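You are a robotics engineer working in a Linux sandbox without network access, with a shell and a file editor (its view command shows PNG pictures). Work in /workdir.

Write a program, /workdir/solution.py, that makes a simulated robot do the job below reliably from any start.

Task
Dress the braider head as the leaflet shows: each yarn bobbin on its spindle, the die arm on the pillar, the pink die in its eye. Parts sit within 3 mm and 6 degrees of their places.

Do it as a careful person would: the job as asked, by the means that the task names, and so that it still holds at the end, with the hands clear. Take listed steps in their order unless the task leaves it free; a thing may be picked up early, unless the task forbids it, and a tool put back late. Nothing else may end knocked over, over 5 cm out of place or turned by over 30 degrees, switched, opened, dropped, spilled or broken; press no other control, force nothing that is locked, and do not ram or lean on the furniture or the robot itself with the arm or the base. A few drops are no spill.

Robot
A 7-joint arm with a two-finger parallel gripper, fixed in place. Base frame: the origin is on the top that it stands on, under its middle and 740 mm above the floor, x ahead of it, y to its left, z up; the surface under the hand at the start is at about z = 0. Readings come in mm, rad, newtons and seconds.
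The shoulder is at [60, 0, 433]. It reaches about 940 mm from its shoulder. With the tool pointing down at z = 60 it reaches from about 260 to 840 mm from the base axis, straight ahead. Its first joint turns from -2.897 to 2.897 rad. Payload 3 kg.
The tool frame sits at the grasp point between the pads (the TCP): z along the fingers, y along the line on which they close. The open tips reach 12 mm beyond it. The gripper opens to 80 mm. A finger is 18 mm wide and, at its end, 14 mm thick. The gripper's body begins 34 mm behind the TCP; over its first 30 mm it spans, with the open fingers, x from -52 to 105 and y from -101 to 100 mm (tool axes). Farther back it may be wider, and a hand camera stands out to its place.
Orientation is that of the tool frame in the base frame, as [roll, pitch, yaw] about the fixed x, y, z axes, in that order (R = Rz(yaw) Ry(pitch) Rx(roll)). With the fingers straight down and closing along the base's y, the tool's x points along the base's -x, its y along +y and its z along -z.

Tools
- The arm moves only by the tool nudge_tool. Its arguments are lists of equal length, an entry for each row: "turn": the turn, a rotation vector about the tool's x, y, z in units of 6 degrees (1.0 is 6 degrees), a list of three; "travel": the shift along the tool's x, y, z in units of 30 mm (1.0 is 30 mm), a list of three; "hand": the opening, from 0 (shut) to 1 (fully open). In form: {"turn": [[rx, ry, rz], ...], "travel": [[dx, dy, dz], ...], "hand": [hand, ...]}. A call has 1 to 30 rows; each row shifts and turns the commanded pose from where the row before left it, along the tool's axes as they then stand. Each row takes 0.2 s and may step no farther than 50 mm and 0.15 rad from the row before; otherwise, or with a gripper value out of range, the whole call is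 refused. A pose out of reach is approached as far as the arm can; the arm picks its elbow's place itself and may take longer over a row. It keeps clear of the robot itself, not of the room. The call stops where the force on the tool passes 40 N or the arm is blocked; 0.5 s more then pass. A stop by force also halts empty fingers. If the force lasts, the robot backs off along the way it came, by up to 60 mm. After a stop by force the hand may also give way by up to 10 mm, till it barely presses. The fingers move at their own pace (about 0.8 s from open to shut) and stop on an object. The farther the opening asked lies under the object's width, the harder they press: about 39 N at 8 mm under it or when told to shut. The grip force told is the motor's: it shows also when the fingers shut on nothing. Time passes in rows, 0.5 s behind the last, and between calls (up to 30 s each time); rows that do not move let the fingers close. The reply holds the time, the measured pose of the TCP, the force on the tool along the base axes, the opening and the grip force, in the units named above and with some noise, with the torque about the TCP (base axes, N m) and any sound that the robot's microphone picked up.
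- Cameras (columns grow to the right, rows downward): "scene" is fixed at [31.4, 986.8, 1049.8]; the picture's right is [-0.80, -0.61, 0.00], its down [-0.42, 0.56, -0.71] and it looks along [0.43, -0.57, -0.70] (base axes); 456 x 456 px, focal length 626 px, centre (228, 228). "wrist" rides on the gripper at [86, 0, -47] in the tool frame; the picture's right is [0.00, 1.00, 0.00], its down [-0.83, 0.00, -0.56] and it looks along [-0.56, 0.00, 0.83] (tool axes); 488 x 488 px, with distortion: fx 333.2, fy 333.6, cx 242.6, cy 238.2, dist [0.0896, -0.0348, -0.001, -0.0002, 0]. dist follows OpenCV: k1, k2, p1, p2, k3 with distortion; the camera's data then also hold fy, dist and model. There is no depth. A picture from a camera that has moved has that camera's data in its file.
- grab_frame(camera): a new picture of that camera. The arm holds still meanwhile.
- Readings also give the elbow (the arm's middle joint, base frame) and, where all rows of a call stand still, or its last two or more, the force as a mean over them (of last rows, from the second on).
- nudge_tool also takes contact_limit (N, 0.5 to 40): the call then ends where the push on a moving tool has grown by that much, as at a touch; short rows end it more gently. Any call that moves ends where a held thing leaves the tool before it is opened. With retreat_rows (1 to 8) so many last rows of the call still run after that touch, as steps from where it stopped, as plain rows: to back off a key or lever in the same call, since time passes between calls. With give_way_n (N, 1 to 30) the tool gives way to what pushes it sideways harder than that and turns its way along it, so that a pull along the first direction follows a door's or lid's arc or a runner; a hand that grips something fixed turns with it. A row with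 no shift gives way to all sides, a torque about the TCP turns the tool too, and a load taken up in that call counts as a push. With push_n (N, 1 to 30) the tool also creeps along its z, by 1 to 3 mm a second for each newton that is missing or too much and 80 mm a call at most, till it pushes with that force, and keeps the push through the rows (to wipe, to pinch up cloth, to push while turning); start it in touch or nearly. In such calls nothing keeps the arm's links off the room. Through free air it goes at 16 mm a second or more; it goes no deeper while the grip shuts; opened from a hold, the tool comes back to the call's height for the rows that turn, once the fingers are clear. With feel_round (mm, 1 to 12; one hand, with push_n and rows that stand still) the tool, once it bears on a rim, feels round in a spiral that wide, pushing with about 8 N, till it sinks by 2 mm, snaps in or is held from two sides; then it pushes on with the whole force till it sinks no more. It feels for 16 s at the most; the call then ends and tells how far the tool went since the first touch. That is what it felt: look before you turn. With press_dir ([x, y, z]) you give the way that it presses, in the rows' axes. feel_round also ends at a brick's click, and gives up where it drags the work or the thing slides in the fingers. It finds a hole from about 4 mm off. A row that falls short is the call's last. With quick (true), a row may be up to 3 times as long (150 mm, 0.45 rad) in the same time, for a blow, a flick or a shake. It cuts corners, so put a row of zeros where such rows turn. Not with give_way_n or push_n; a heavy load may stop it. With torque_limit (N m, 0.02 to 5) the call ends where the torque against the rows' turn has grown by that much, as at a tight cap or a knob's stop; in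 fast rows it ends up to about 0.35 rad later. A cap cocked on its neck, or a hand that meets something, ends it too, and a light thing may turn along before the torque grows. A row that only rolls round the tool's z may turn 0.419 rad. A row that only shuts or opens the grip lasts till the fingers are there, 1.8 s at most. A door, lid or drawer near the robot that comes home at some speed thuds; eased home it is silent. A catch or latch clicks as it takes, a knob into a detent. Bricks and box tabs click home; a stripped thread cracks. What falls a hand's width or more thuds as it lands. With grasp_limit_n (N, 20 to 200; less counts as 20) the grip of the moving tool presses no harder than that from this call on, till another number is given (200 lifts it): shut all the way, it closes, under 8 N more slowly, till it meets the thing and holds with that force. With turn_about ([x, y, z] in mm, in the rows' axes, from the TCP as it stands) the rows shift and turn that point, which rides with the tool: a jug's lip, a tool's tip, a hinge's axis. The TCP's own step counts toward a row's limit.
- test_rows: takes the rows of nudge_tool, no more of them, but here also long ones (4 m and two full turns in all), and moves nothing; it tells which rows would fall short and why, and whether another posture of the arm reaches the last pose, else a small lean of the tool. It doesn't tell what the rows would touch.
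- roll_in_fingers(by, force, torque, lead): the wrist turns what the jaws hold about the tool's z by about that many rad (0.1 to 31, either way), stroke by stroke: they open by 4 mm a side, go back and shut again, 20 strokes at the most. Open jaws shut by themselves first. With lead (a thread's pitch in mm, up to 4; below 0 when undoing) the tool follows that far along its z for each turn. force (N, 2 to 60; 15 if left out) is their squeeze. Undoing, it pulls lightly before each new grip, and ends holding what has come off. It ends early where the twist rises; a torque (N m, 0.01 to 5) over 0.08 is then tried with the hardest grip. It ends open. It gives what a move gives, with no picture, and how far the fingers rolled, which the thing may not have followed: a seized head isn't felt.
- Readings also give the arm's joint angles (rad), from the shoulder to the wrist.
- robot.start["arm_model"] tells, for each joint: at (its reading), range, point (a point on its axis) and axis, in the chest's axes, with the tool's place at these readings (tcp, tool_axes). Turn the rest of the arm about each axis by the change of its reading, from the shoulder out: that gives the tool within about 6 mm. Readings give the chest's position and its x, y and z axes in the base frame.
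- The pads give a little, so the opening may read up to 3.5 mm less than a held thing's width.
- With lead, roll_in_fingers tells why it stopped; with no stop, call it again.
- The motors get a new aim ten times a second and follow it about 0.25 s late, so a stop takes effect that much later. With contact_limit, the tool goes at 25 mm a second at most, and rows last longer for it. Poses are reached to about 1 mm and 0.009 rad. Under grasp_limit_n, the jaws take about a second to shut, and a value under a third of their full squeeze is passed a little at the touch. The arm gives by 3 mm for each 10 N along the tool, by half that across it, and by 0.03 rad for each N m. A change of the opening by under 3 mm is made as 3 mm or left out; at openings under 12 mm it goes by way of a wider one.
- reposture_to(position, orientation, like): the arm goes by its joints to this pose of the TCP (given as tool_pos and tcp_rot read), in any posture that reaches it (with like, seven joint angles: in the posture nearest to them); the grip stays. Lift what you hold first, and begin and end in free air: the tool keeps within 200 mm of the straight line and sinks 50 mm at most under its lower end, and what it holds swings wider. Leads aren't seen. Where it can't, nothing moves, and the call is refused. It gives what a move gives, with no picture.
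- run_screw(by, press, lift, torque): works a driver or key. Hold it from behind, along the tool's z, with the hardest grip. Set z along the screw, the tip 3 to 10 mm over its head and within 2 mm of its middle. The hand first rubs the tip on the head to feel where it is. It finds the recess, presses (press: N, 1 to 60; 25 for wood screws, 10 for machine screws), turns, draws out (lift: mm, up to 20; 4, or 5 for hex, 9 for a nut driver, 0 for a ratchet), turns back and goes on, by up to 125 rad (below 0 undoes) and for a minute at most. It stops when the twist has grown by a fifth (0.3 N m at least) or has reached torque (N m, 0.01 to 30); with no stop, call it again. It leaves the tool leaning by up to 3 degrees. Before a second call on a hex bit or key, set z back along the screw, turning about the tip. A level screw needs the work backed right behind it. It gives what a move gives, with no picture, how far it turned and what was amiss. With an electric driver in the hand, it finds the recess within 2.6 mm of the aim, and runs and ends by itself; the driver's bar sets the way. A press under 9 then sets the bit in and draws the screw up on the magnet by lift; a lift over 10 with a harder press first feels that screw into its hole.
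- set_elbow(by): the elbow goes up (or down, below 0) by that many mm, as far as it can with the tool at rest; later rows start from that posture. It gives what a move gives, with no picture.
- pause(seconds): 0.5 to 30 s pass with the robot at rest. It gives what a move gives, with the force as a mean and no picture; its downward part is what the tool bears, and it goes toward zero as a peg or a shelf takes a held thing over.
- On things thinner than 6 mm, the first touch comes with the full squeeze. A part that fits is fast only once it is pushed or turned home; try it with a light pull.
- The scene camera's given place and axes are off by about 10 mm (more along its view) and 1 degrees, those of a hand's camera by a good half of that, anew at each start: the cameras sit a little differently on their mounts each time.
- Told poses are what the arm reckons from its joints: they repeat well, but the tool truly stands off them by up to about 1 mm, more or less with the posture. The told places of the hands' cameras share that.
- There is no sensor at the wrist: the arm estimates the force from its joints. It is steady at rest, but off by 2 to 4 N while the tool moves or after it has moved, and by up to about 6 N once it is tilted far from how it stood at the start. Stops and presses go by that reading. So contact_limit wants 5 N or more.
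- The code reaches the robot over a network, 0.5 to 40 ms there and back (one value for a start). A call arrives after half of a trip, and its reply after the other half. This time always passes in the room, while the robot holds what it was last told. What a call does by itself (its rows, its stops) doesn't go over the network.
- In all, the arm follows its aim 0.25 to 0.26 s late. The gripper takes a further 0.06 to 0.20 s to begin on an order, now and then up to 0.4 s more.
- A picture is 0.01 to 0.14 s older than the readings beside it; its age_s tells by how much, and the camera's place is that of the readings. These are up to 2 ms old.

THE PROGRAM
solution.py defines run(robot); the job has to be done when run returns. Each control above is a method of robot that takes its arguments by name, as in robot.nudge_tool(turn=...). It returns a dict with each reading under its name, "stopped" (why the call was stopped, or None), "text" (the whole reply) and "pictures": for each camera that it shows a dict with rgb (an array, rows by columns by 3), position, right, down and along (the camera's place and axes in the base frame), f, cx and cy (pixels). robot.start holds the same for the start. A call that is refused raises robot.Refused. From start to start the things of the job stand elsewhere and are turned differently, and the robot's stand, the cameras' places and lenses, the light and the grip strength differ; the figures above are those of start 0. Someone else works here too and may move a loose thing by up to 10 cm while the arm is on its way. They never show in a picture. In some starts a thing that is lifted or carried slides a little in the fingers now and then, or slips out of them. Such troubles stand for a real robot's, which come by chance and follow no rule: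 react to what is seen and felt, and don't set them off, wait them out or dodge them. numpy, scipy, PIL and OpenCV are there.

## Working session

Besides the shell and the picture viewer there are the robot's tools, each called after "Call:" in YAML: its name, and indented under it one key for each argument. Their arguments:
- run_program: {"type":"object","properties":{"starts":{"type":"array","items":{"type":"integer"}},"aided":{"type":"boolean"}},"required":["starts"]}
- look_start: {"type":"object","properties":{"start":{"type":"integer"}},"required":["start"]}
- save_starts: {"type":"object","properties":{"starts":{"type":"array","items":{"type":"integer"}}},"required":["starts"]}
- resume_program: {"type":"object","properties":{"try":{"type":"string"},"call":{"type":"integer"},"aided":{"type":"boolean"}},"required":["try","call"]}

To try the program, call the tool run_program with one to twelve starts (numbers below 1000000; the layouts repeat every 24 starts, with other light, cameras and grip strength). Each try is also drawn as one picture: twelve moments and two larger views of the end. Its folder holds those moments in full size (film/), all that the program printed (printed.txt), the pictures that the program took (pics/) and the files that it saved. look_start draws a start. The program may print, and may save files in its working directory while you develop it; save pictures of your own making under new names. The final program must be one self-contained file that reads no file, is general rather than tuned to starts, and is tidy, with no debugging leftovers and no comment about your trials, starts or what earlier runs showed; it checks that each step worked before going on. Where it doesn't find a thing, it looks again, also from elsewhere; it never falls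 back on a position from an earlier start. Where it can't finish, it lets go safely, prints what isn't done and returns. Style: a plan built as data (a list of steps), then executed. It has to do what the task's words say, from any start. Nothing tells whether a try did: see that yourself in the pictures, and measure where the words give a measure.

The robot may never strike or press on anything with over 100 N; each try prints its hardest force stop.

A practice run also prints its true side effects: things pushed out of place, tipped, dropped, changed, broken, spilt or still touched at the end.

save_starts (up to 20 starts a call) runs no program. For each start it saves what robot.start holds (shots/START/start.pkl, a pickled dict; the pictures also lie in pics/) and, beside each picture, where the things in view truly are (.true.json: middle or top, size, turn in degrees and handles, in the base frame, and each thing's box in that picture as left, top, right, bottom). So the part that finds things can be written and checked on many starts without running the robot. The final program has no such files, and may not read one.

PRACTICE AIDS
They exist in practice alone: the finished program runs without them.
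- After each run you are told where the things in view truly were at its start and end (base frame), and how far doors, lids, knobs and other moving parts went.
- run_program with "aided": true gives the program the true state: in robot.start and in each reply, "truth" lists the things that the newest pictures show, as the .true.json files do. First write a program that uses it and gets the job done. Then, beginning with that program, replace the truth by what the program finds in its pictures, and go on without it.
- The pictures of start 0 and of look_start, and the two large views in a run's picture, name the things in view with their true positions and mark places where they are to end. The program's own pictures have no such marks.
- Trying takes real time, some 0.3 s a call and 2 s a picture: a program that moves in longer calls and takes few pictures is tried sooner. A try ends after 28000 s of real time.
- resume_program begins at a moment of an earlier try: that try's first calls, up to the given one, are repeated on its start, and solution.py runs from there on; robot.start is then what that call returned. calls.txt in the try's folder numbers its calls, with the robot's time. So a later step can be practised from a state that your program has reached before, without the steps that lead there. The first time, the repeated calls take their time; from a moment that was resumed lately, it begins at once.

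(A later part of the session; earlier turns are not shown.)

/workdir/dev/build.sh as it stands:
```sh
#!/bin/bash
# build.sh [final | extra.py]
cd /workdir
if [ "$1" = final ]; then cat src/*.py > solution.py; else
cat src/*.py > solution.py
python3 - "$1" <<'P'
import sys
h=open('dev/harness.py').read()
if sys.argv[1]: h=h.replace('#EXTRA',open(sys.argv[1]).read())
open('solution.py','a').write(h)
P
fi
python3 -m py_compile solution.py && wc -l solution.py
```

```bash
cd /workdir; cat src/60_job.py
```

```text
# ---------------------------------------------------------------- the job

ROUNDS, TRIES = 3, 10  # through the plan, and at each step in a round
CRUISE = 335.0  # the TCP's height for swinging over everything on the bench
STANDOFF = 60.0  # from the last look at a part down to its grasp

# Looks at the head for calibration: yaw from the head's azimuth, tilt (degrees), sideways aim and height.
HIGH_LOOKS = [(0, -25, 130, CRUISE), (0, -25, -130, CRUISE), (-100, 0, 0, CRUISE), (100, -30, 0, CRUISE),
              (170, 0, 110, CRUISE), (170, -30, -110, CRUISE)]
LOW_LOOKS = [(170, 0, 0, 200), (80, 0, 0, 200), (0, 0, 0, 200), (-90, 0, 0, 200)]
# Looks for parts: the spot of the bench, in the head's frame, and the height.
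SEARCH = [(along, across, CRUISE) for along, across in
          ((-100, -300), (150, -230), (-90, 330), (-150, 0), (100, -430), (150, 230), (0, 480), (-150, -470))]
CLOSE_SEARCH = [(along, across, 230) for across in range(-450, 451, 150) for along in (-150, 20, 190)]

# What the hand holds: the part's pose in the tool frame now and as it was taken, and a view from then.
Held = namedtuple("Held", "part grip pose taken view")


def sure(kind, quality):
    """Whether a fit is good enough to believe; white yarn hardly stands out from the bench."""
    return quality > (0.42 if kind.name == "white bobbin" else 0.6)


def hover_height(depth):
    """How high over its goal a part is brought; a spot on the bench may be less free than it seemed."""
    return depth + 14 if depth else 75


class Job:
    """What the robot knows of the bench, and the things that it can do there."""

    def __init__(self, robot):
        self.robot, self.arm, self.kinematics = robot, Arm(robot), Kinematics(robot.start)
        self.mount = inv(self.arm.pose) @ camera_pose(robot.start["pictures"]["wrist"])
        self.grey = (128, 128, 128)
        self.head = self.leaflet = self.held = None
        self.parts, self.ready = [], False

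    def solids(self, without=None):
        found = STAND + [solid for part in self.parts if part is not without for solid in part.solids]
        if self.head is not None:
            found += moved(HEAD, self.head)
        if self.leaflet is not None:
            found += moved(LEAFLET, self.leaflet) + moved(WALL, self.head)
        return found

    def planner(self, without=None):
        return Planner(self.kinematics, self.solids(without), self.head)

    def loose(self, name):
        return [part for part in self.parts if part.kind.name == name and not part.place]

    # ---- looking

    def picture(self):
        picture = self.robot.grab_frame(camera="wrist")["pictures"]["wrist"]
        return View(picture, self.arm.pose @ self.mount, self.arm.pose, self.arm.opening, self.grey)

    def passable(self, planner, path):
        """Whether the arm can follow the path from here, with its links clear of things."""
        return planner.limbs_clear(self.arm.reading["joint angles"], [self.arm.aim] + path) and self.arm.reaches(path)

    def ways_up(self, planner):
        """Routes to cruising height, toward the middle of the arm's reach; the plainest come first."""
        start = self.arm.aim
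        foot, azimuth = self.kinematics.points[0] * [1, 1, 0], self.kinematics.azimuth(start)
        for lift, least, lean in product((90, 0), (380, 480), (0, -0.3, -0.6, 0.3)):
            point = foot + np.clip(norm((start[:3, 3] - foot)[:2]), least, 680) * radial(azimuth) + CRUISE * UP
            end = frame(point, lean * radial(azimuth + np.pi / 2)) @ frame(turn=turn_of(start))
            low = shifted(start, min(lift, CRUISE - start[2, 3]) * UP)
            yield planner.route(low, end, hand_skin(self.arm.opening), 70)

    def rise(self):
        if self.arm.aim[2, 3] < CRUISE - 5:
            planner = self.planner()
            plainest = next(self.ways_up(planner))
            self.arm.follow(next((way for way in self.ways_up(planner) if self.passable(planner, way)), plainest))
        if self.arm.aim[2, 3] < CRUISE - 25:
            raise Setback("the hand could not be raised")

    def look_at(self, target, yaw=None, tilt=np.radians(-25), height=CRUISE):
        """A wrist picture of the target, from as near to that yaw, tilt and height as the arm can get."""
        self.rise()
        if self.arm.jaws < 1:
            self.arm.set_jaws(80)
        yaw = self.kinematics.azimuth(frame(target)) if yaw is None else yaw
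        turns = np.array(list(product(wrapped(YAWS), np.radians([-34, -25, -12, 0, 12]))))
        poses = []
        for turn, lean in turns:
            camera = hand_pose(height * UP, yaw + turn, lean) @ self.mount
            ray = camera[:3, :3] @ [0, -0.12, 1]
            hit = camera[:3, 3] + ray * (target[2] - camera[2, 3]) / ray[2]
            poses.append(hand_pose((*(target - hit)[:2], height), yaw + turn, lean))
        above = [shifted(pose, (CRUISE - height) * UP) for pose in poses]
        angles, strain = self.kinematics.solve(above)
        costs = self.planner().costs(poses, hand_skin(80)) + strain + abs(turns[:, 0]) + 3 * abs(turns[:, 1] - tilt)
        for i in np.argsort(costs)[:8]:
            if np.isfinite(costs[i]) and self.arm.swing(above[i], angles[i]):
                if height < CRUISE:
                    self.arm.go([poses[i]])
                return self.picture()
        raise Setback("the camera could not be brought to look at a spot")

    def renewed(self, view):
        """The view with the latest calibration."""
        view.camera, view.rgb = view.tool @ self.mount, view.raw / np.float32(self.grey)
        return view

    def find_head(self):
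        """A first wrist view of the head; the scene camera tells where to begin."""
        scene = self.robot.start["pictures"]["scene"]
        guess, _ = spot_head(View(scene, camera_pose(scene)), (350, 0), 750)
        for target in [guess[:3, 3], *(470 * radial(np.radians([0, 35, -35, 70, -70])))]:
            view = self.look_at(target + PLATE_TOP * UP)
            head, score = spot_head(view, target, 260)
            if score > 5.5:
                self.head = head
                return view
        raise Setback("the braider head was not found")

    def find_leaflet(self):
        """The pose of the leaflet, which stands in the hand's way beside the pillar."""
        for along, side in product((200, 100), (1, -1)):
            with suppress(Setback):
                views = [self.look_at(mapped(self.head, (along, side * aside, 110)), bearing(self.head[:3, 0]), 0.0)
                         for aside in (170, 300)]
                leaflet, score = spot_leaflet(views, self.head, side)
                if score > 1.6:
                    return leaflet
        raise Setback("the leaflet was not found")

    def head_views(self, looks):
        azimuth, views = self.kinematics.azimuth(self.head), []
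        for yaw, tilt, aside, height in looks:
            yaw = azimuth + np.radians(yaw)
            target = self.head[:3, 3] + aside * radial(yaw + np.pi / 2) + PLATE_TOP * UP
            views.append(self.look_at(target, yaw, np.radians(tilt), height))
        return views

    def calibrate(self, views, reaches):
        self.grey = plate_colour(views, self.head)
        views = [self.renewed(view) for view in views]
        level = shifted(self.head, -self.head[2, 3] * UP)
        head, mount, quality = fit_head(views, level, self.mount, reaches)
        if quality < 0.5:
            raise Setback("the head's pictures do not agree with each other")
        self.head, self.mount = head, mount

    def take_stock(self):
        """Find the head, calibrate the wrist camera on it, and find the leaflet and the parts."""
        self.head = self.leaflet = None
        views = [self.find_head()] + self.head_views(HIGH_LOOKS)
        self.calibrate(views, (14, 10, 6, 4, 3, 2))
        self.head, lead = face_pillar(views, self.head)
        if lead < 0.1:
            raise Setback("the pillar was not found")
        self.leaflet = self.find_leaflet()
        views += self.head_views(LOW_LOOKS)
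        self.calibrate(views, (5, 3, 2, 2))
        for view in views[:3]:
            self.notice(self.renewed(view))
        self.search([step.part for step in PLAN], SEARCH)
        self.ready = True

    def notice(self, view):
        """Bring the list of loose parts up to date with a view."""
        for part in [part for part in self.parts if not part.place]:
            others = self.solids(part)
            outline = np.vstack([solid.rims(12)[0] for solid in part.solids])
            if view.shows(outline, others).mean() > 0.8 and unit(view.eye - part.middle)[2] > 0.65:
                part.pose, quality = fit_part(part.kind, part.pose, [view], others, ON_BENCH)
                if not sure(part.kind, quality + 0.08):
                    self.parts.remove(part)
        ahead = view.camera[:3, 2]
        for kind, poses in spot_parts(view, view.eye - ahead * view.eye[2] / ahead[2]):
            self.consider(kind, poses, view)

    def consider(self, kind, poses, view):
        """Note a new part at one of the poses if the view bears it out; it must do so well unless one is missing."""
        others, middle = self.solids(), Part(kind, poses[0]).middle
        along, across, _ = mapped(inv(self.head), middle)
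        top = middle + (35 * UP if kind.name in BOBBIN_TINTS and poses[0][2, 2] > 0.9 else 0)
        on_bench = -270 < along < 400 and abs(across) < 600 and np.hypot(along, across) > 122
        if on_bench and view.shows(top[None], others, 12)[0]:
            pose, quality = best_fit(kind, poses, view, others)
            found = Part(kind, pose)
            new = all(norm(found.middle - part.middle) > 22 for part in self.parts)
            missing = sum(part.kind is kind for part in self.parts) < sum(step.part == kind.name for step in PLAN)
            if new and (quality > 0.75 or (missing and sure(kind, quality))):
                self.parts.append(found)

    def search(self, names, looks):
        """Look over the bench till loose parts of all these names are known; true if they are."""
        def complete():
            return all(len(self.loose(name)) >= names.count(name) for name in names)

        for along, across, height in looks:
            if complete():
                break
            self.rise()
            with suppress(Setback):
                self.notice(self.look_at(mapped(self.head, (along, across, 20)), height=height))
        return complete()

    # ---- places

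    def seat_of(self, place):
        """The pose of a part that sits at a place, and how deep it goes on there."""
        if place == "pillar":
            return self.head @ frame((PILLAR, 0, COLLAR_TOP), np.pi * UP), PEG_TOP - COLLAR_TOP
        if place == "eye":
            return self.occupant("pillar").pose @ frame((PILLAR, 0, -2)), 14.0
        return self.head @ frame(SPINDLES[int(place[-1]) - 1] + CARRIER_TOP * UP), SPINDLE_TOP - CARRIER_TOP

    def occupant(self, place):
        return next((part for part in self.parts if part.place == place), None)

    def choose(self, step):
        """The loose part that goes to the step's place if all of its kind take the shortest ways."""
        parts = self.loose(step.part)
        places = [step.place] + [other.place for other in PLAN if other.part == step.part
                                 and other != step and not self.occupant(other.place)]
        count = min(len(parts), len(places))
        seats = [self.seat_of(place)[0][:3, 3] for place in places[:count]]
        return min(permutations(parts, count),
                   key=lambda order: sum(norm(part.middle - seat) for part, seat in zip(order, seats)))[0]

    # ---- handling

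    def floor(self, part):
        """How high to stay over the bench: someone may have moved a bobbin into the way."""
        standing = any(other.kind.name in BOBBIN_TINTS and not other.place for other in self.parts if other is not part)
        return 70.0 if standing else 0.0

    def carrying_route(self, planner, part, grip, start, hold, end):
        skin = np.vstack([hand_skin(grip.width)] + [solid.skin(6) for solid in moved(part.kind.solids, hold)])
        return planner.route(start, end, skin, self.floor(part), planner.way_round(start[:3, 3], end[:3, 3]))

    def rehearse(self, part, moves, depth):
        """The first of the moves that the arm can go through with from here, and the way to its start."""
        crowded, cleared = self.planner(), self.planner(part)
        for move in moves[:16]:
            stance, tool, grip = move.grasp
            hold = inv(tool) @ stance
            release = move.goal @ inv(hold)
            approach = crowded.route(self.arm.aim, shifted(tool, STANDOFF * UP), hand_skin(open_width(grip)), 70)
            carry = self.carrying_route(cleared, part, grip, tool, hold, shifted(release, hover_height(depth) * UP))
            low_enough = all(pose[2, 3] < CRUISE + 10 for pose in approach + carry)
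            if low_enough and self.passable(cleared, [*approach[::3], tool, *carry[::3], carry[-1], release]):
                return move, approach
        return None, None

    def pick(self, part, grasp, approach):
        """Look at the part from close by, take it, and note how it sits in the hand."""
        name, hold = part.kind.name, inv(grasp.tool) @ grasp.stance
        self.arm.jaws = open_width(grasp.grip) / 80
        self.arm.go(approach)
        rivals = die_stances(part.middle) if name == "die" else []
        poses = [grasp.stance] + [pose for pose in rivals if not same_stance(pose, grasp.stance)]
        part.pose, quality = best_fit(part.kind, poses, self.picture(), self.solids(part), (16, 8, 4, 3))
        if not sure(part.kind, quality):
            self.parts.remove(part)
            raise Setback(f"the {name} is no longer where it was")
        tool = part.pose @ inv(hold)
        if norm((tool - grasp.tool)[:3, 3]) > 8 or not same_stance(part.pose, grasp.stance):
            raise Setback(f"the {name} does not lie as it seemed to")
        tool = hand_pose(tool[:3, 3], yaw_of(tool), tilt_of(grasp.tool))
        self.arm.go([shifted(tool, (STANDOFF - 8) * UP)], 40)
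        if not self.arm.follow([tool], 25, contact_limit=10):
            if self.arm.pose[2, 3] > tool[2, 3] + 3:
                raise Setback(f"the hand met something on its way down to the {name}")
            self.arm.go([shifted(self.arm.aim, 1.5 * UP)], 20)
        seen = inv(self.arm.pose) @ part.pose
        hold = shifted(hold, (seen - hold)[:3, 3] * [1, 0, 1])
        self.arm.set_jaws(0)
        if not self.grips(grasp.grip):
            self.arm.set_jaws(open_width(grasp.grip))
            self.parts.remove(part)
            raise Setback(f"the fingers missed the {name}")
        self.held = Held(part, grasp.grip, hold, hold, self.picture())

    def grips(self, grip):
        return -4.5 < self.arm.opening - grip.width < 3 if grip.seats else self.arm.opening > 8

    def check_hold(self):
        if not self.grips(self.held.grip):
            raise Setback(f"the {self.held.part.kind.name} slipped from the fingers")

    def measure_hold(self, view):
        """Note how far the held part has slid in the fingers."""
        self.check_hold()
        part, _, _, taken, first = self.held
        slide, quality = slide_between(part.kind, taken, first, view)
        if sure(part.kind, quality):
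            slid = norm((slide @ taken - taken)[:3, 3]) > 2 or norm(turn_of(slide)) > 0.035
            self.held = self.held._replace(pose=slide @ taken if slid else taken)

    def lower(self, release, legs, force=8):
        """Go straight down to a touch, by legs of (height over release, speed); gives the height that is left."""
        for height, speed in legs:
            if not self.arm.follow([shifted(release, height * UP)], speed, contact_limit=force):
                break
        self.check_hold()
        return self.arm.pose[2, 3] - release[2, 3]

    def line_up(self, goal, height):
        """Hold the part that high over the goal, as it now sits in the fingers; gives the pose for letting go."""
        self.measure_hold(self.picture())
        release = goal @ inv(self.held.pose)
        self.arm.go([shifted(release, height * UP)], 40)
        return release

    def slide_on(self, goal, depth):
        """Lower the held part by depth onto its seat: slowly where it enters and where it lands."""
        legs = [(depth - 8, 10), (5, 25), (-3, 10)] if depth > 20 else [(-3, 10)]
        for attempt in range(3):
            release = self.line_up(goal, depth + 8)
            left = self.lower(release, legs)
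            if attempt and left > depth - 7:
                self.arm.feel_in(5, 8)
                release = shifted(release, (self.arm.aim - release)[:3, 3] * [1, 1, 0])
                left = self.arm.pose[2, 3] - release[2, 3]
            if 2 < left < depth - 7:
                left = self.lower(release, [(-3, 15)], 18)
            if left < depth / 3:
                return
            self.arm.go([shifted(self.arm.aim, (hover_height(depth) - left) * UP)], 40)
        raise Setback(f"the {self.held.part.kind.name} does not go on")

    def put(self, goal, depth):
        """Carry the held part over the goal, lower it onto its seat (or, with no depth, the bench) and let go."""
        part, grip, hold = self.held[:3]
        hover = shifted(goal @ inv(hold), hover_height(depth) * UP)
        self.arm.go(self.carrying_route(self.planner(part), part, grip, self.arm.aim, hold, hover), 90)
        if depth:
            self.slide_on(goal, depth)
        elif self.lower(self.line_up(goal, hover_height(0)), [(8, 25), (0, 10)]) > 15:
            raise Setback(f"something lies where the {part.kind.name} was to be set down")
        self.arm.set_jaws(open_width(grip))
        self.held = None
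        self.parts.remove(part)
        self.arm.go([shifted(self.arm.aim, STANDOFF * UP)], 80)

    def transfer(self, part, goals, depth=0):
        """Take the part to one of the goals; false if there is no way to."""
        move, approach = self.rehearse(part, self.planner(part).moves(part, goals, depth > 0), depth)
        if move:
            self.pick(part, move.grasp, approach)
            self.put(move.goal, depth)
        return move is not None

    def drag(self, part):
        """Press the shut fingertips on a part and draw it out of a tight spot; false if there is no way to."""
        crowded = self.planner()
        tools, way = self.planner(part).drags(part)
        for tool in tools[:12]:
            approach = crowded.route(self.arm.aim, shifted(tool, 15 * UP), hand_skin(0), 70)
            if self.passable(crowded, [*approach[::3], tool, shifted(tool, way)]):
                self.arm.set_jaws(0)
                self.arm.go(approach)
                self.arm.follow([shifted(tool, -6 * UP)], 10, contact_limit=6)
                pressed = shifted(self.arm.aim, -2.5 * UP)
                self.arm.follow([pressed, shifted(pressed, way)], 25, contact_limit=25)
                self.arm.go([shifted(self.arm.aim, STANDOFF * UP)], 40)
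                self.parts.remove(part)
                return True
        return False

    def make_handier(self, part, seats):
        """Move a part to where it can be taken for seating, or at least into the open, or clear round it."""
        planner = self.planner(part)
        for turn in part.kind.rests[:3]:
            goals = planner.parking(part, turn)
            if planner.moves(part, goals, False) and self.transfer(
                    part, [goal for goal in goals if planner.moves(Part(part.kind, goal), seats, True)]):
                return True
        if part.kind.name == "die" and part.pose[2, 2] < -0.9:
            if self.transfer(part, [shifted(goal, 10 * UP) for goal in planner.parking(part, TIPPED)]):
                return True
        if self.transfer(part, planner.parking(part, turn_of(part.pose), part.middle)) or self.drag(part):
            return True
        near = [other for other in self.parts if not other.place and 0 < norm(other.middle - part.middle) < 150]
        return any(self.transfer(other, self.planner(other).parking(other, turn_of(other.pose), part.middle))
                   for other in sorted(near, key=lambda other: norm(other.middle - part.middle)))

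    def set_down(self):
        """Put what the hand still holds on a free spot of the bench."""
        part, grip, hold = self.held[:3]
        planner = self.planner(part)
        self.arm.follow([shifted(self.arm.aim, 20 * UP)], 40)
        for turn in part.kind.rests:
            goals = planner.parking(part, turn)
            if goals:
                releases = np.array(goals) @ inv(hold)
                costs = planner.costs(releases, hand_skin(grip.width, open_width(grip))) + slant_costs(releases)
                if np.isfinite(costs.min()):
                    return self.put(goals[costs.argmin()], 0)
        raise Setback("there is no free spot on the bench")

    def let_go(self):
        """Empty the hand without dropping anything; what it held has to be found anew."""
        part = self.held.part
        if self.arm.opening > 5:
            try:
                self.set_down()
            except Setback:
                if self.arm.opening > 5:
                    self.arm.follow([shifted(self.arm.aim, (15 - self.arm.aim[2, 3]) * UP)], 25, contact_limit=8)
        if self.held:
            self.arm.set_jaws(self.arm.opening + 2 * PLAY)
            self.parts.remove(part)
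            self.held = None

    # ---- the steps

    def inspect(self, step, view):
        """The step's part as the view shows it at its place or, still loose, perched over it; else None."""
        kind, (seat, depth) = KINDS[step.part], self.seat_of(step.place)
        for lift in np.arange(0, depth + 1, 7):
            pose, quality = fit_part(kind, shifted(seat, lift * UP), [view], self.solids(),
                                     PERCHED if lift else ON_SEAT)
            if sure(kind, quality):
                part = Part(kind, pose)
                off = part.middle - Part(kind, seat).middle
                if norm(off[:2]) < 3 and abs(off[2]) < 4.5 and norm(turn_of(inv(seat) @ pose)) < 0.1:
                    part.pose, part.place = shifted(pose, -off[2] * UP), step.place
                return part
        return None

    def confirm(self, step, view=None):
        """Whether the step's part sits at its place, looking again from two sides if the view leaves doubt."""
        expected, found = Part(KINDS[step.part], self.seat_of(step.place)[0]), None
        for aside in (None, -0.8, 0.8)[view is None:]:
            if aside:
                view = self.look_at(expected.middle, self.kinematics.azimuth(self.head) + aside, 0.0, 280)
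            self.parts = [part for part in self.parts
                          if part.kind is not expected.kind or norm((part.pose - expected.pose)[:2, 3]) > 12]
            found = self.inspect(step, view) or found
            if found:
                self.parts.append(found)
                if found.place:
                    return True
        return False

    def attempt(self, step):
        """One go at a step: the part ends at its place or, if no grasp allows that, somewhere handier."""
        if not self.search([step.part], SEARCH + CLOSE_SEARCH):
            raise Setback(f"no {step.part} was found")
        self.notice(self.look_at(self.choose(step).middle))
        if not self.loose(step.part):
            raise Setback(f"the {step.part} is no longer where it was")
        part = self.choose(step)
        seat, depth = self.seat_of(step.place)
        goals = [seat] if step.place == "pillar" else [seat @ frame(turn=yaw * UP) for yaw in YAWS]
        if self.transfer(part, goals, depth):
            if not self.confirm(step, self.picture()):
                raise Setback(f"the {step.part} does not sit at its place")
        elif self.make_handier(part, goals):
            self.recover()
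        else:
            raise OutOfReach(f"the {step.part} cannot be reached")

    def recover(self):
        """After a setback, get the hand empty and free, and see what has become of things."""
        spots = [self.arm.pose[:3, 3]]
        if self.held:
            self.let_go()
            if norm(self.arm.pose[:3, 3] - spots[0]) > 50:
                spots.insert(0, self.arm.pose[:3, 3])
        for spot in spots:
            self.notice(self.look_at(spot * [1, 1, 0]))

    def due(self, step):
        return not self.occupant(step.place) and all(map(self.occupant, step.needs))

    def do(self, step):
        """Work at a step till its part sits at its place, or the tries are used up."""
        if step.needs and self.due(step):
            self.review()
        for _ in range(TRIES):
            if not self.due(step):
                return
            try:
                self.attempt(step)
            except OutOfReach as setback:
                print(f"Putting off the {step.place}: {setback}")
                return
            except Setback as setback:
                print(f"Setback at the {step.place}: {setback}")
                with suppress(Setback):
                    self.recover()
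                    self.confirm(step)

    def review(self):
        """Look the head over; a part that no longer sits at its place counts as not done."""
        view = self.look_at(self.head[:3, 3] + SPINDLE_TOP * UP, height=300)
        for step in PLAN:
            if self.occupant(step.place) and all(map(self.occupant, step.needs)):
                self.confirm(step, view)

    def undone(self):
        return [step for step in PLAN if not self.occupant(step.place)]

    def withdraw(self):
        """End with the hand empty and clear of everything."""
        with suppress(Setback, self.robot.Refused):
            if self.held:
                self.let_go()
        with suppress(Setback, self.robot.Refused):
            self.rise()


def run(robot):
    job = Job(robot)
    for _ in range(ROUNDS):
        try:
            if not job.ready:
                job.take_stock()
            for step in PLAN:
                job.do(step)
            job.review()
        except (Setback, robot.Refused, ValueError) as setback:
            print(f"Setback: {setback}")
        job.withdraw()
        if not job.undone():
            return
    for step in job.undone():
        print(f"Not done: {step.part} at the {step.place}")
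```

```bash
cd /workdir; cat dev/harness.py; cat dev/brief.sh; dev/build.sh
```

```text
# ======== development harness (not part of the final program)
import pickle as _pk, time as _tm, traceback as _tb
np.set_printoptions(precision=1, suppress=True, linewidth=200)
def slant(poses): return np.arccos(np.clip(-np.array(poses)[..., 2, 2], -1, 1))
_LOG = open('log.txt', 'w'); _FR = []; _ST = {}; _MV = []
import builtins
def log(*a): builtins.print(*a, file=_LOG, flush=True)
def _near(p):
    T = [t for t in _ST.get('truth') or [] if 'centre' in t and t['name'] in ('yarn bobbin', 'die arm', 'braiding die')]
    return min(T, key=lambda t: norm(np.array(t['centre']) - p)) if T else None
def _centre(kind, pose): return mapped(pose, {'die arm': (74.5, 0, 12), 'die': (0, 0, 14)}.get(kind.name, (0, 0, 35)))
def _cmp(kind, pose):
    c = _centre(kind, pose); t = _near(c)
    return f"{kind.name} {c} tilt {np.degrees(np.arccos(np.clip(pose[2,2],-1,1))):.1f}" + (f" yaw {np.degrees(bearing(pose[:3,0])):.1f}" if kind.name == 'die arm' else '') + (f" ERR {c - t['centre']} truetilt {t['tilt']} trueyaw {t['yaw']}" if t else '')
class _Proxy:
    def __init__(s, r): s._r = r; s.start = r.start; s.Refused = r.Refused; s.n = 0
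    def __getattr__(s, k):
        def f(**kw):
            s.n += 1
            try: r = getattr(s._r, k)(**kw)
            except s.Refused as e: log('   ', s.n, k, 'REFUSED', e); raise
            if k == 'grab_frame': _ST['pic'] = r['pictures'][kw['camera']]; _ST['truth'] = r.get('truth'); return r
            if k == 'test_rows':
                if 'every row' not in r['text']: log('   ', s.n, k, r['text'][:200])
                return r
            _MV.append((k, kw, {a: r[a] for a in ('joint angles', 'tool_pos', 'tcp_rot', 'stopped', 'elbow')}))
            ex = {a: b for a, b in kw.items() if a not in ('turn', 'travel', 'hand', 'position', 'orientation', 'like', 'press_dir')}
            note = [l for l in r['text'].split('\n') if any(w in l for w in ('reach', 'went', 'sound', 'thud', 'click'))]
            log('   ', s.n, k[:5], len(kw.get('hand', [])), ex or '', f"t={r['t']:.0f}", np.array(r['tool_pos']), 'F', np.array(r['force']), 'o', r['opening'], r['grip_force'], 'q', np.array(r['joint angles']), r['stopped'] or '', note or '')
            return r
        return f
def _wrap(cls, name, after=None, before=None):
    f = getattr(cls, name) if cls else globals()[name]
    def g(*a, **k):
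        if before: before(*a, **k)
        try: r = f(*a, **k)
        except Setback as e: log('SETBACK in', name, e); raise
        if after: after(r, *a, **k)
        return r
    if cls: setattr(cls, name, g)
    else: globals()[name] = g
def _pic(v, j):
    v.index = len(_FR); log('  picture', v.index)
    _FR.append(dict(pic=_ST['pic'], tool=v.tool, opening=j.arm.opening, truth=_ST['truth'], mount=j.mount, grey=j.grey, head=j.head, leaflet=j.leaflet,
                    parts=[(p.kind.name, p.pose, p.place) for p in j.parts], held=j.held and j.held.part.kind.name))
def _fit(r, kind, pose, views, others, spread, *a, **k):
    if _ST.get('quiet'): return
    _FR[views[-1].index].setdefault('fits', []).append((kind.name, pose, r[0], r[1]))
    log('  fit', f'q={r[1]:.2f}', 'moved', _centre(kind, r[0]) - _centre(kind, pose), _cmp(kind, r[0]))
def _noticed(r, j, v):
    _ST['quiet'] = False; log('  noticed', [f'{p.kind.name[:5]}{p.middle.round().astype(int).tolist()}' for p in j.parts if not p.place])
_wrap(Job, 'picture', _pic); _wrap(None, 'fit_part', _fit)
def _best(r, kind, poses, view, *a):
    _ST['quiet'] = _ST['was']; _fit(r, kind, poses[0], [view], 0, 0)
_wrap(None, 'best_fit', _best, lambda *a: _ST.update(was=_ST.get('quiet'), quiet=True))
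_wrap(Job, 'notice', _noticed, lambda *a: _ST.update(quiet=True))
_wrap(None, 'fit_head', lambda r, *a, **k: log('head', r[0][:3, 3], f'{np.degrees(bearing(r[0][:3, 0])):.2f}', 'mount', r[1][:3, 3], turn_of(r[1]) * 1000, f'q={r[2]:.2f}'))
_wrap(None, 'spot_head', lambda r, *a: log('spot_head', r[0][:2, 3], f'{r[1]:.1f}'))
_wrap(None, 'face_pillar', lambda r, *a: log('pillar lead', f'{r[1]:.2f}'))
_wrap(None, 'spot_leaflet', lambda r, v, h, s: log("leaflet", mapped(r[0], (0, 96.5, 0)), f'{np.degrees(bearing(r[0][:3, 0])):.0f} score {r[1]:.2f}', mapped(inv(h), r[0][:3, 3]), [(t['centre'], t['yaw']) for t in _ST['truth'] or [] if 'leaf' in t['name'] and 'centre' in t]))
_wrap(Job, 'attempt', None, lambda j, s: log('STEP', s))
_wrap(Planner, 'moves', lambda r, *a: log('  moves', len(r), [f'{m.cost:.1f}/{np.degrees(slant(m.grasp.tool)):.0f}/{m.grasp.grip.point[0]}/{m.grasp.grip.width}' for m in r[:3]]))
_wrap(Planner, 'limbs_clear', lambda r, *a: r or log('  LIMBS not clear'))
_wrap(Job, 'recover', None, lambda j: log('RECOVER'))
_wrap(Job, 'review', None, lambda j: log('REVIEW'))
_wrap(Job, 'measure_hold', lambda r, j, v: log('  hold', j.held.pose[:3, 3], np.degrees(turn_of(j.held.pose)), 'NOW', _cmp(j.held.part.kind, v.tool @ j.held.pose)))
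#EXTRA
_run = run
def run(robot):
    t = _tm.process_time(); p = _Proxy(robot)
    try: _run(p)
    except Exception: log(_tb.format_exc()); builtins.print('CRASH', _tb.format_exc()[-300:])
    finally:
        _pk.dump(_FR, open('frames.pkl', 'wb')); _pk.dump((robot.start['arm_model'], _MV), open('moves.pkl', 'wb')); log('cpu', _tm.process_time() - t, 'calls', p.n)
#!/bin/bash
grep -v "fit q\|picture\|repos\|nudge [124] \|moves\|RECOVER" /workdir/runs/$1/log.txt | sed -E 's/ q \[[^]]*\]//' | sed -E "s/noticed.*, ('[^']*')\]$/noticed \1/; s/STEP Step.*place='([^']*)'.*/STEP \1/; s/the force on the tool changed.*/touch/" | grep -v "nudge [0-9]*  t=.*o [0-9.]* [0-9.]*  $" | cut -c1-140 | head -${2:-30}
1677 solution.py
```

Call:
run_program:
  starts: [97,106]

```text
start 97: the program ran to its end; ended at 628 s after 393 calls; force stops 0; side effects: none; picture: runs/028_start97/film.png
truly, at the start (base frame, mm): yarn bobbin middle [285.0, -726.0, 35.0], turned -52.0 degrees; yarn bobbin middle [293.0, -632.0, 35.0], turned 44.0 degrees; yarn bobbin middle [378.0, -311.0, 35.0], turned 82.0 degrees; yarn bobbin middle [403.0, -580.0, 35.0], turned -47.0 degrees; yarn bobbin middle [380.0, -210.0, 35.0], turned 53.0 degrees; yarn bobbin middle [377.0, -784.0, 35.0], turned 140.0 degrees; yarn bobbin middle [201.0, -770.0, 35.0], turned -129.0 degrees; yarn bobbin middle [376.0, -437.0, 35.0], turned -26.0 degrees; die arm middle [240.0, -168.0, 12.0], turned -114.0 degrees; braiding die middle [89.0, -272.0, 14.0], turned 143.0 degrees
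truly, at the end (base frame, mm): yarn bobbin middle [246.0, -542.0, 81.0], turned -50.0 degrees; yarn bobbin middle [131.0, -426.0, 81.0], turned 17.0 degrees; yarn bobbin middle [293.0, -427.0, 81.0], turned 52.0 degrees; yarn bobbin middle [293.0, -494.0, 81.0], turned -41.0 degrees; yarn bobbin middle [178.0, -378.0, 81.0], turned 8.0 degrees; yarn bobbin middle [179.0, -541.0, 81.0], turned -8.0 degrees; yarn bobbin middle [131.0, -493.0, 81.0], turned 166.0 degrees; yarn bobbin middle [246.0, -379.0, 81.0], turned 79.0 degrees; die arm middle [138.0, -460.0, 146.0], turned 90.0 degrees; braiding die middle [212.0, -460.0, 144.0], turned 169.0 degrees; braider leaflet middle [-25.0, -664.0, 133.0], turned 101.0 degrees
Setback at the spindle 8: the blue bobbin is no longer where it was
Setback at the spindle 3: stopped in row 7: the held thing left the tool; the commanded pose is now the measured one

start 106: the program ran to its end; ended at 575 s after 357 calls; force stops 0; side effects: none; picture: runs/028_start106/film.png
truly, at the start (base frame, mm): yarn bobbin middle [705.0, -349.0, 35.0], turned 124.0 degrees; yarn bobbin middle [612.0, -219.0, 35.0], turned -169.0 degrees; yarn bobbin middle [167.0, -272.0, 35.0], turned 47.0 degrees; yarn bobbin middle [679.0, -250.0, 35.0], turned -104.0 degrees; yarn bobbin middle [482.0, -30.0, 35.0], turned 3.0 degrees; yarn bobbin middle [430.0, -393.0, 35.0], turned -25.0 degrees; yarn bobbin middle [786.0, -348.0, 35.0], turned 42.0 degrees; yarn bobbin middle [345.0, 103.0, 35.0], turned 109.0 degrees; die arm middle [244.0, 46.0, 12.0], turned -106.0 degrees; braiding die middle [243.0, 196.0, 14.0], turned 128.0 degrees
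truly, at the end (base frame, mm): yarn bobbin middle [521.0, -244.0, 81.0], turned 124.0 degrees; yarn bobbin middle [473.0, -292.0, 81.0], turned -171.0 degrees; yarn bobbin middle [407.0, -292.0, 81.0], turned 77.0 degrees; yarn bobbin middle [522.0, -177.0, 81.0], turned -74.0 degrees; yarn bobbin middle [358.0, -177.0, 81.0], turned -43.0 degrees; yarn bobbin middle [358.0, -244.0, 81.0], turned 155.0 degrees; yarn bobbin middle [473.0, -130.0, 81.0], turned 175.0 degrees; yarn bobbin middle [407.0, -130.0, 81.0], turned 64.0 degrees; die arm middle [388.0, -263.0, 146.0], turned 135.0 degrees; braiding die middle [439.0, -211.0, 144.0], turned 53.0 degrees; braider leaflet middle [304.0, -536.0, 133.0], turned 135.0 degrees
Setback at the spindle 5: the white bobbin is no longer where it was
```

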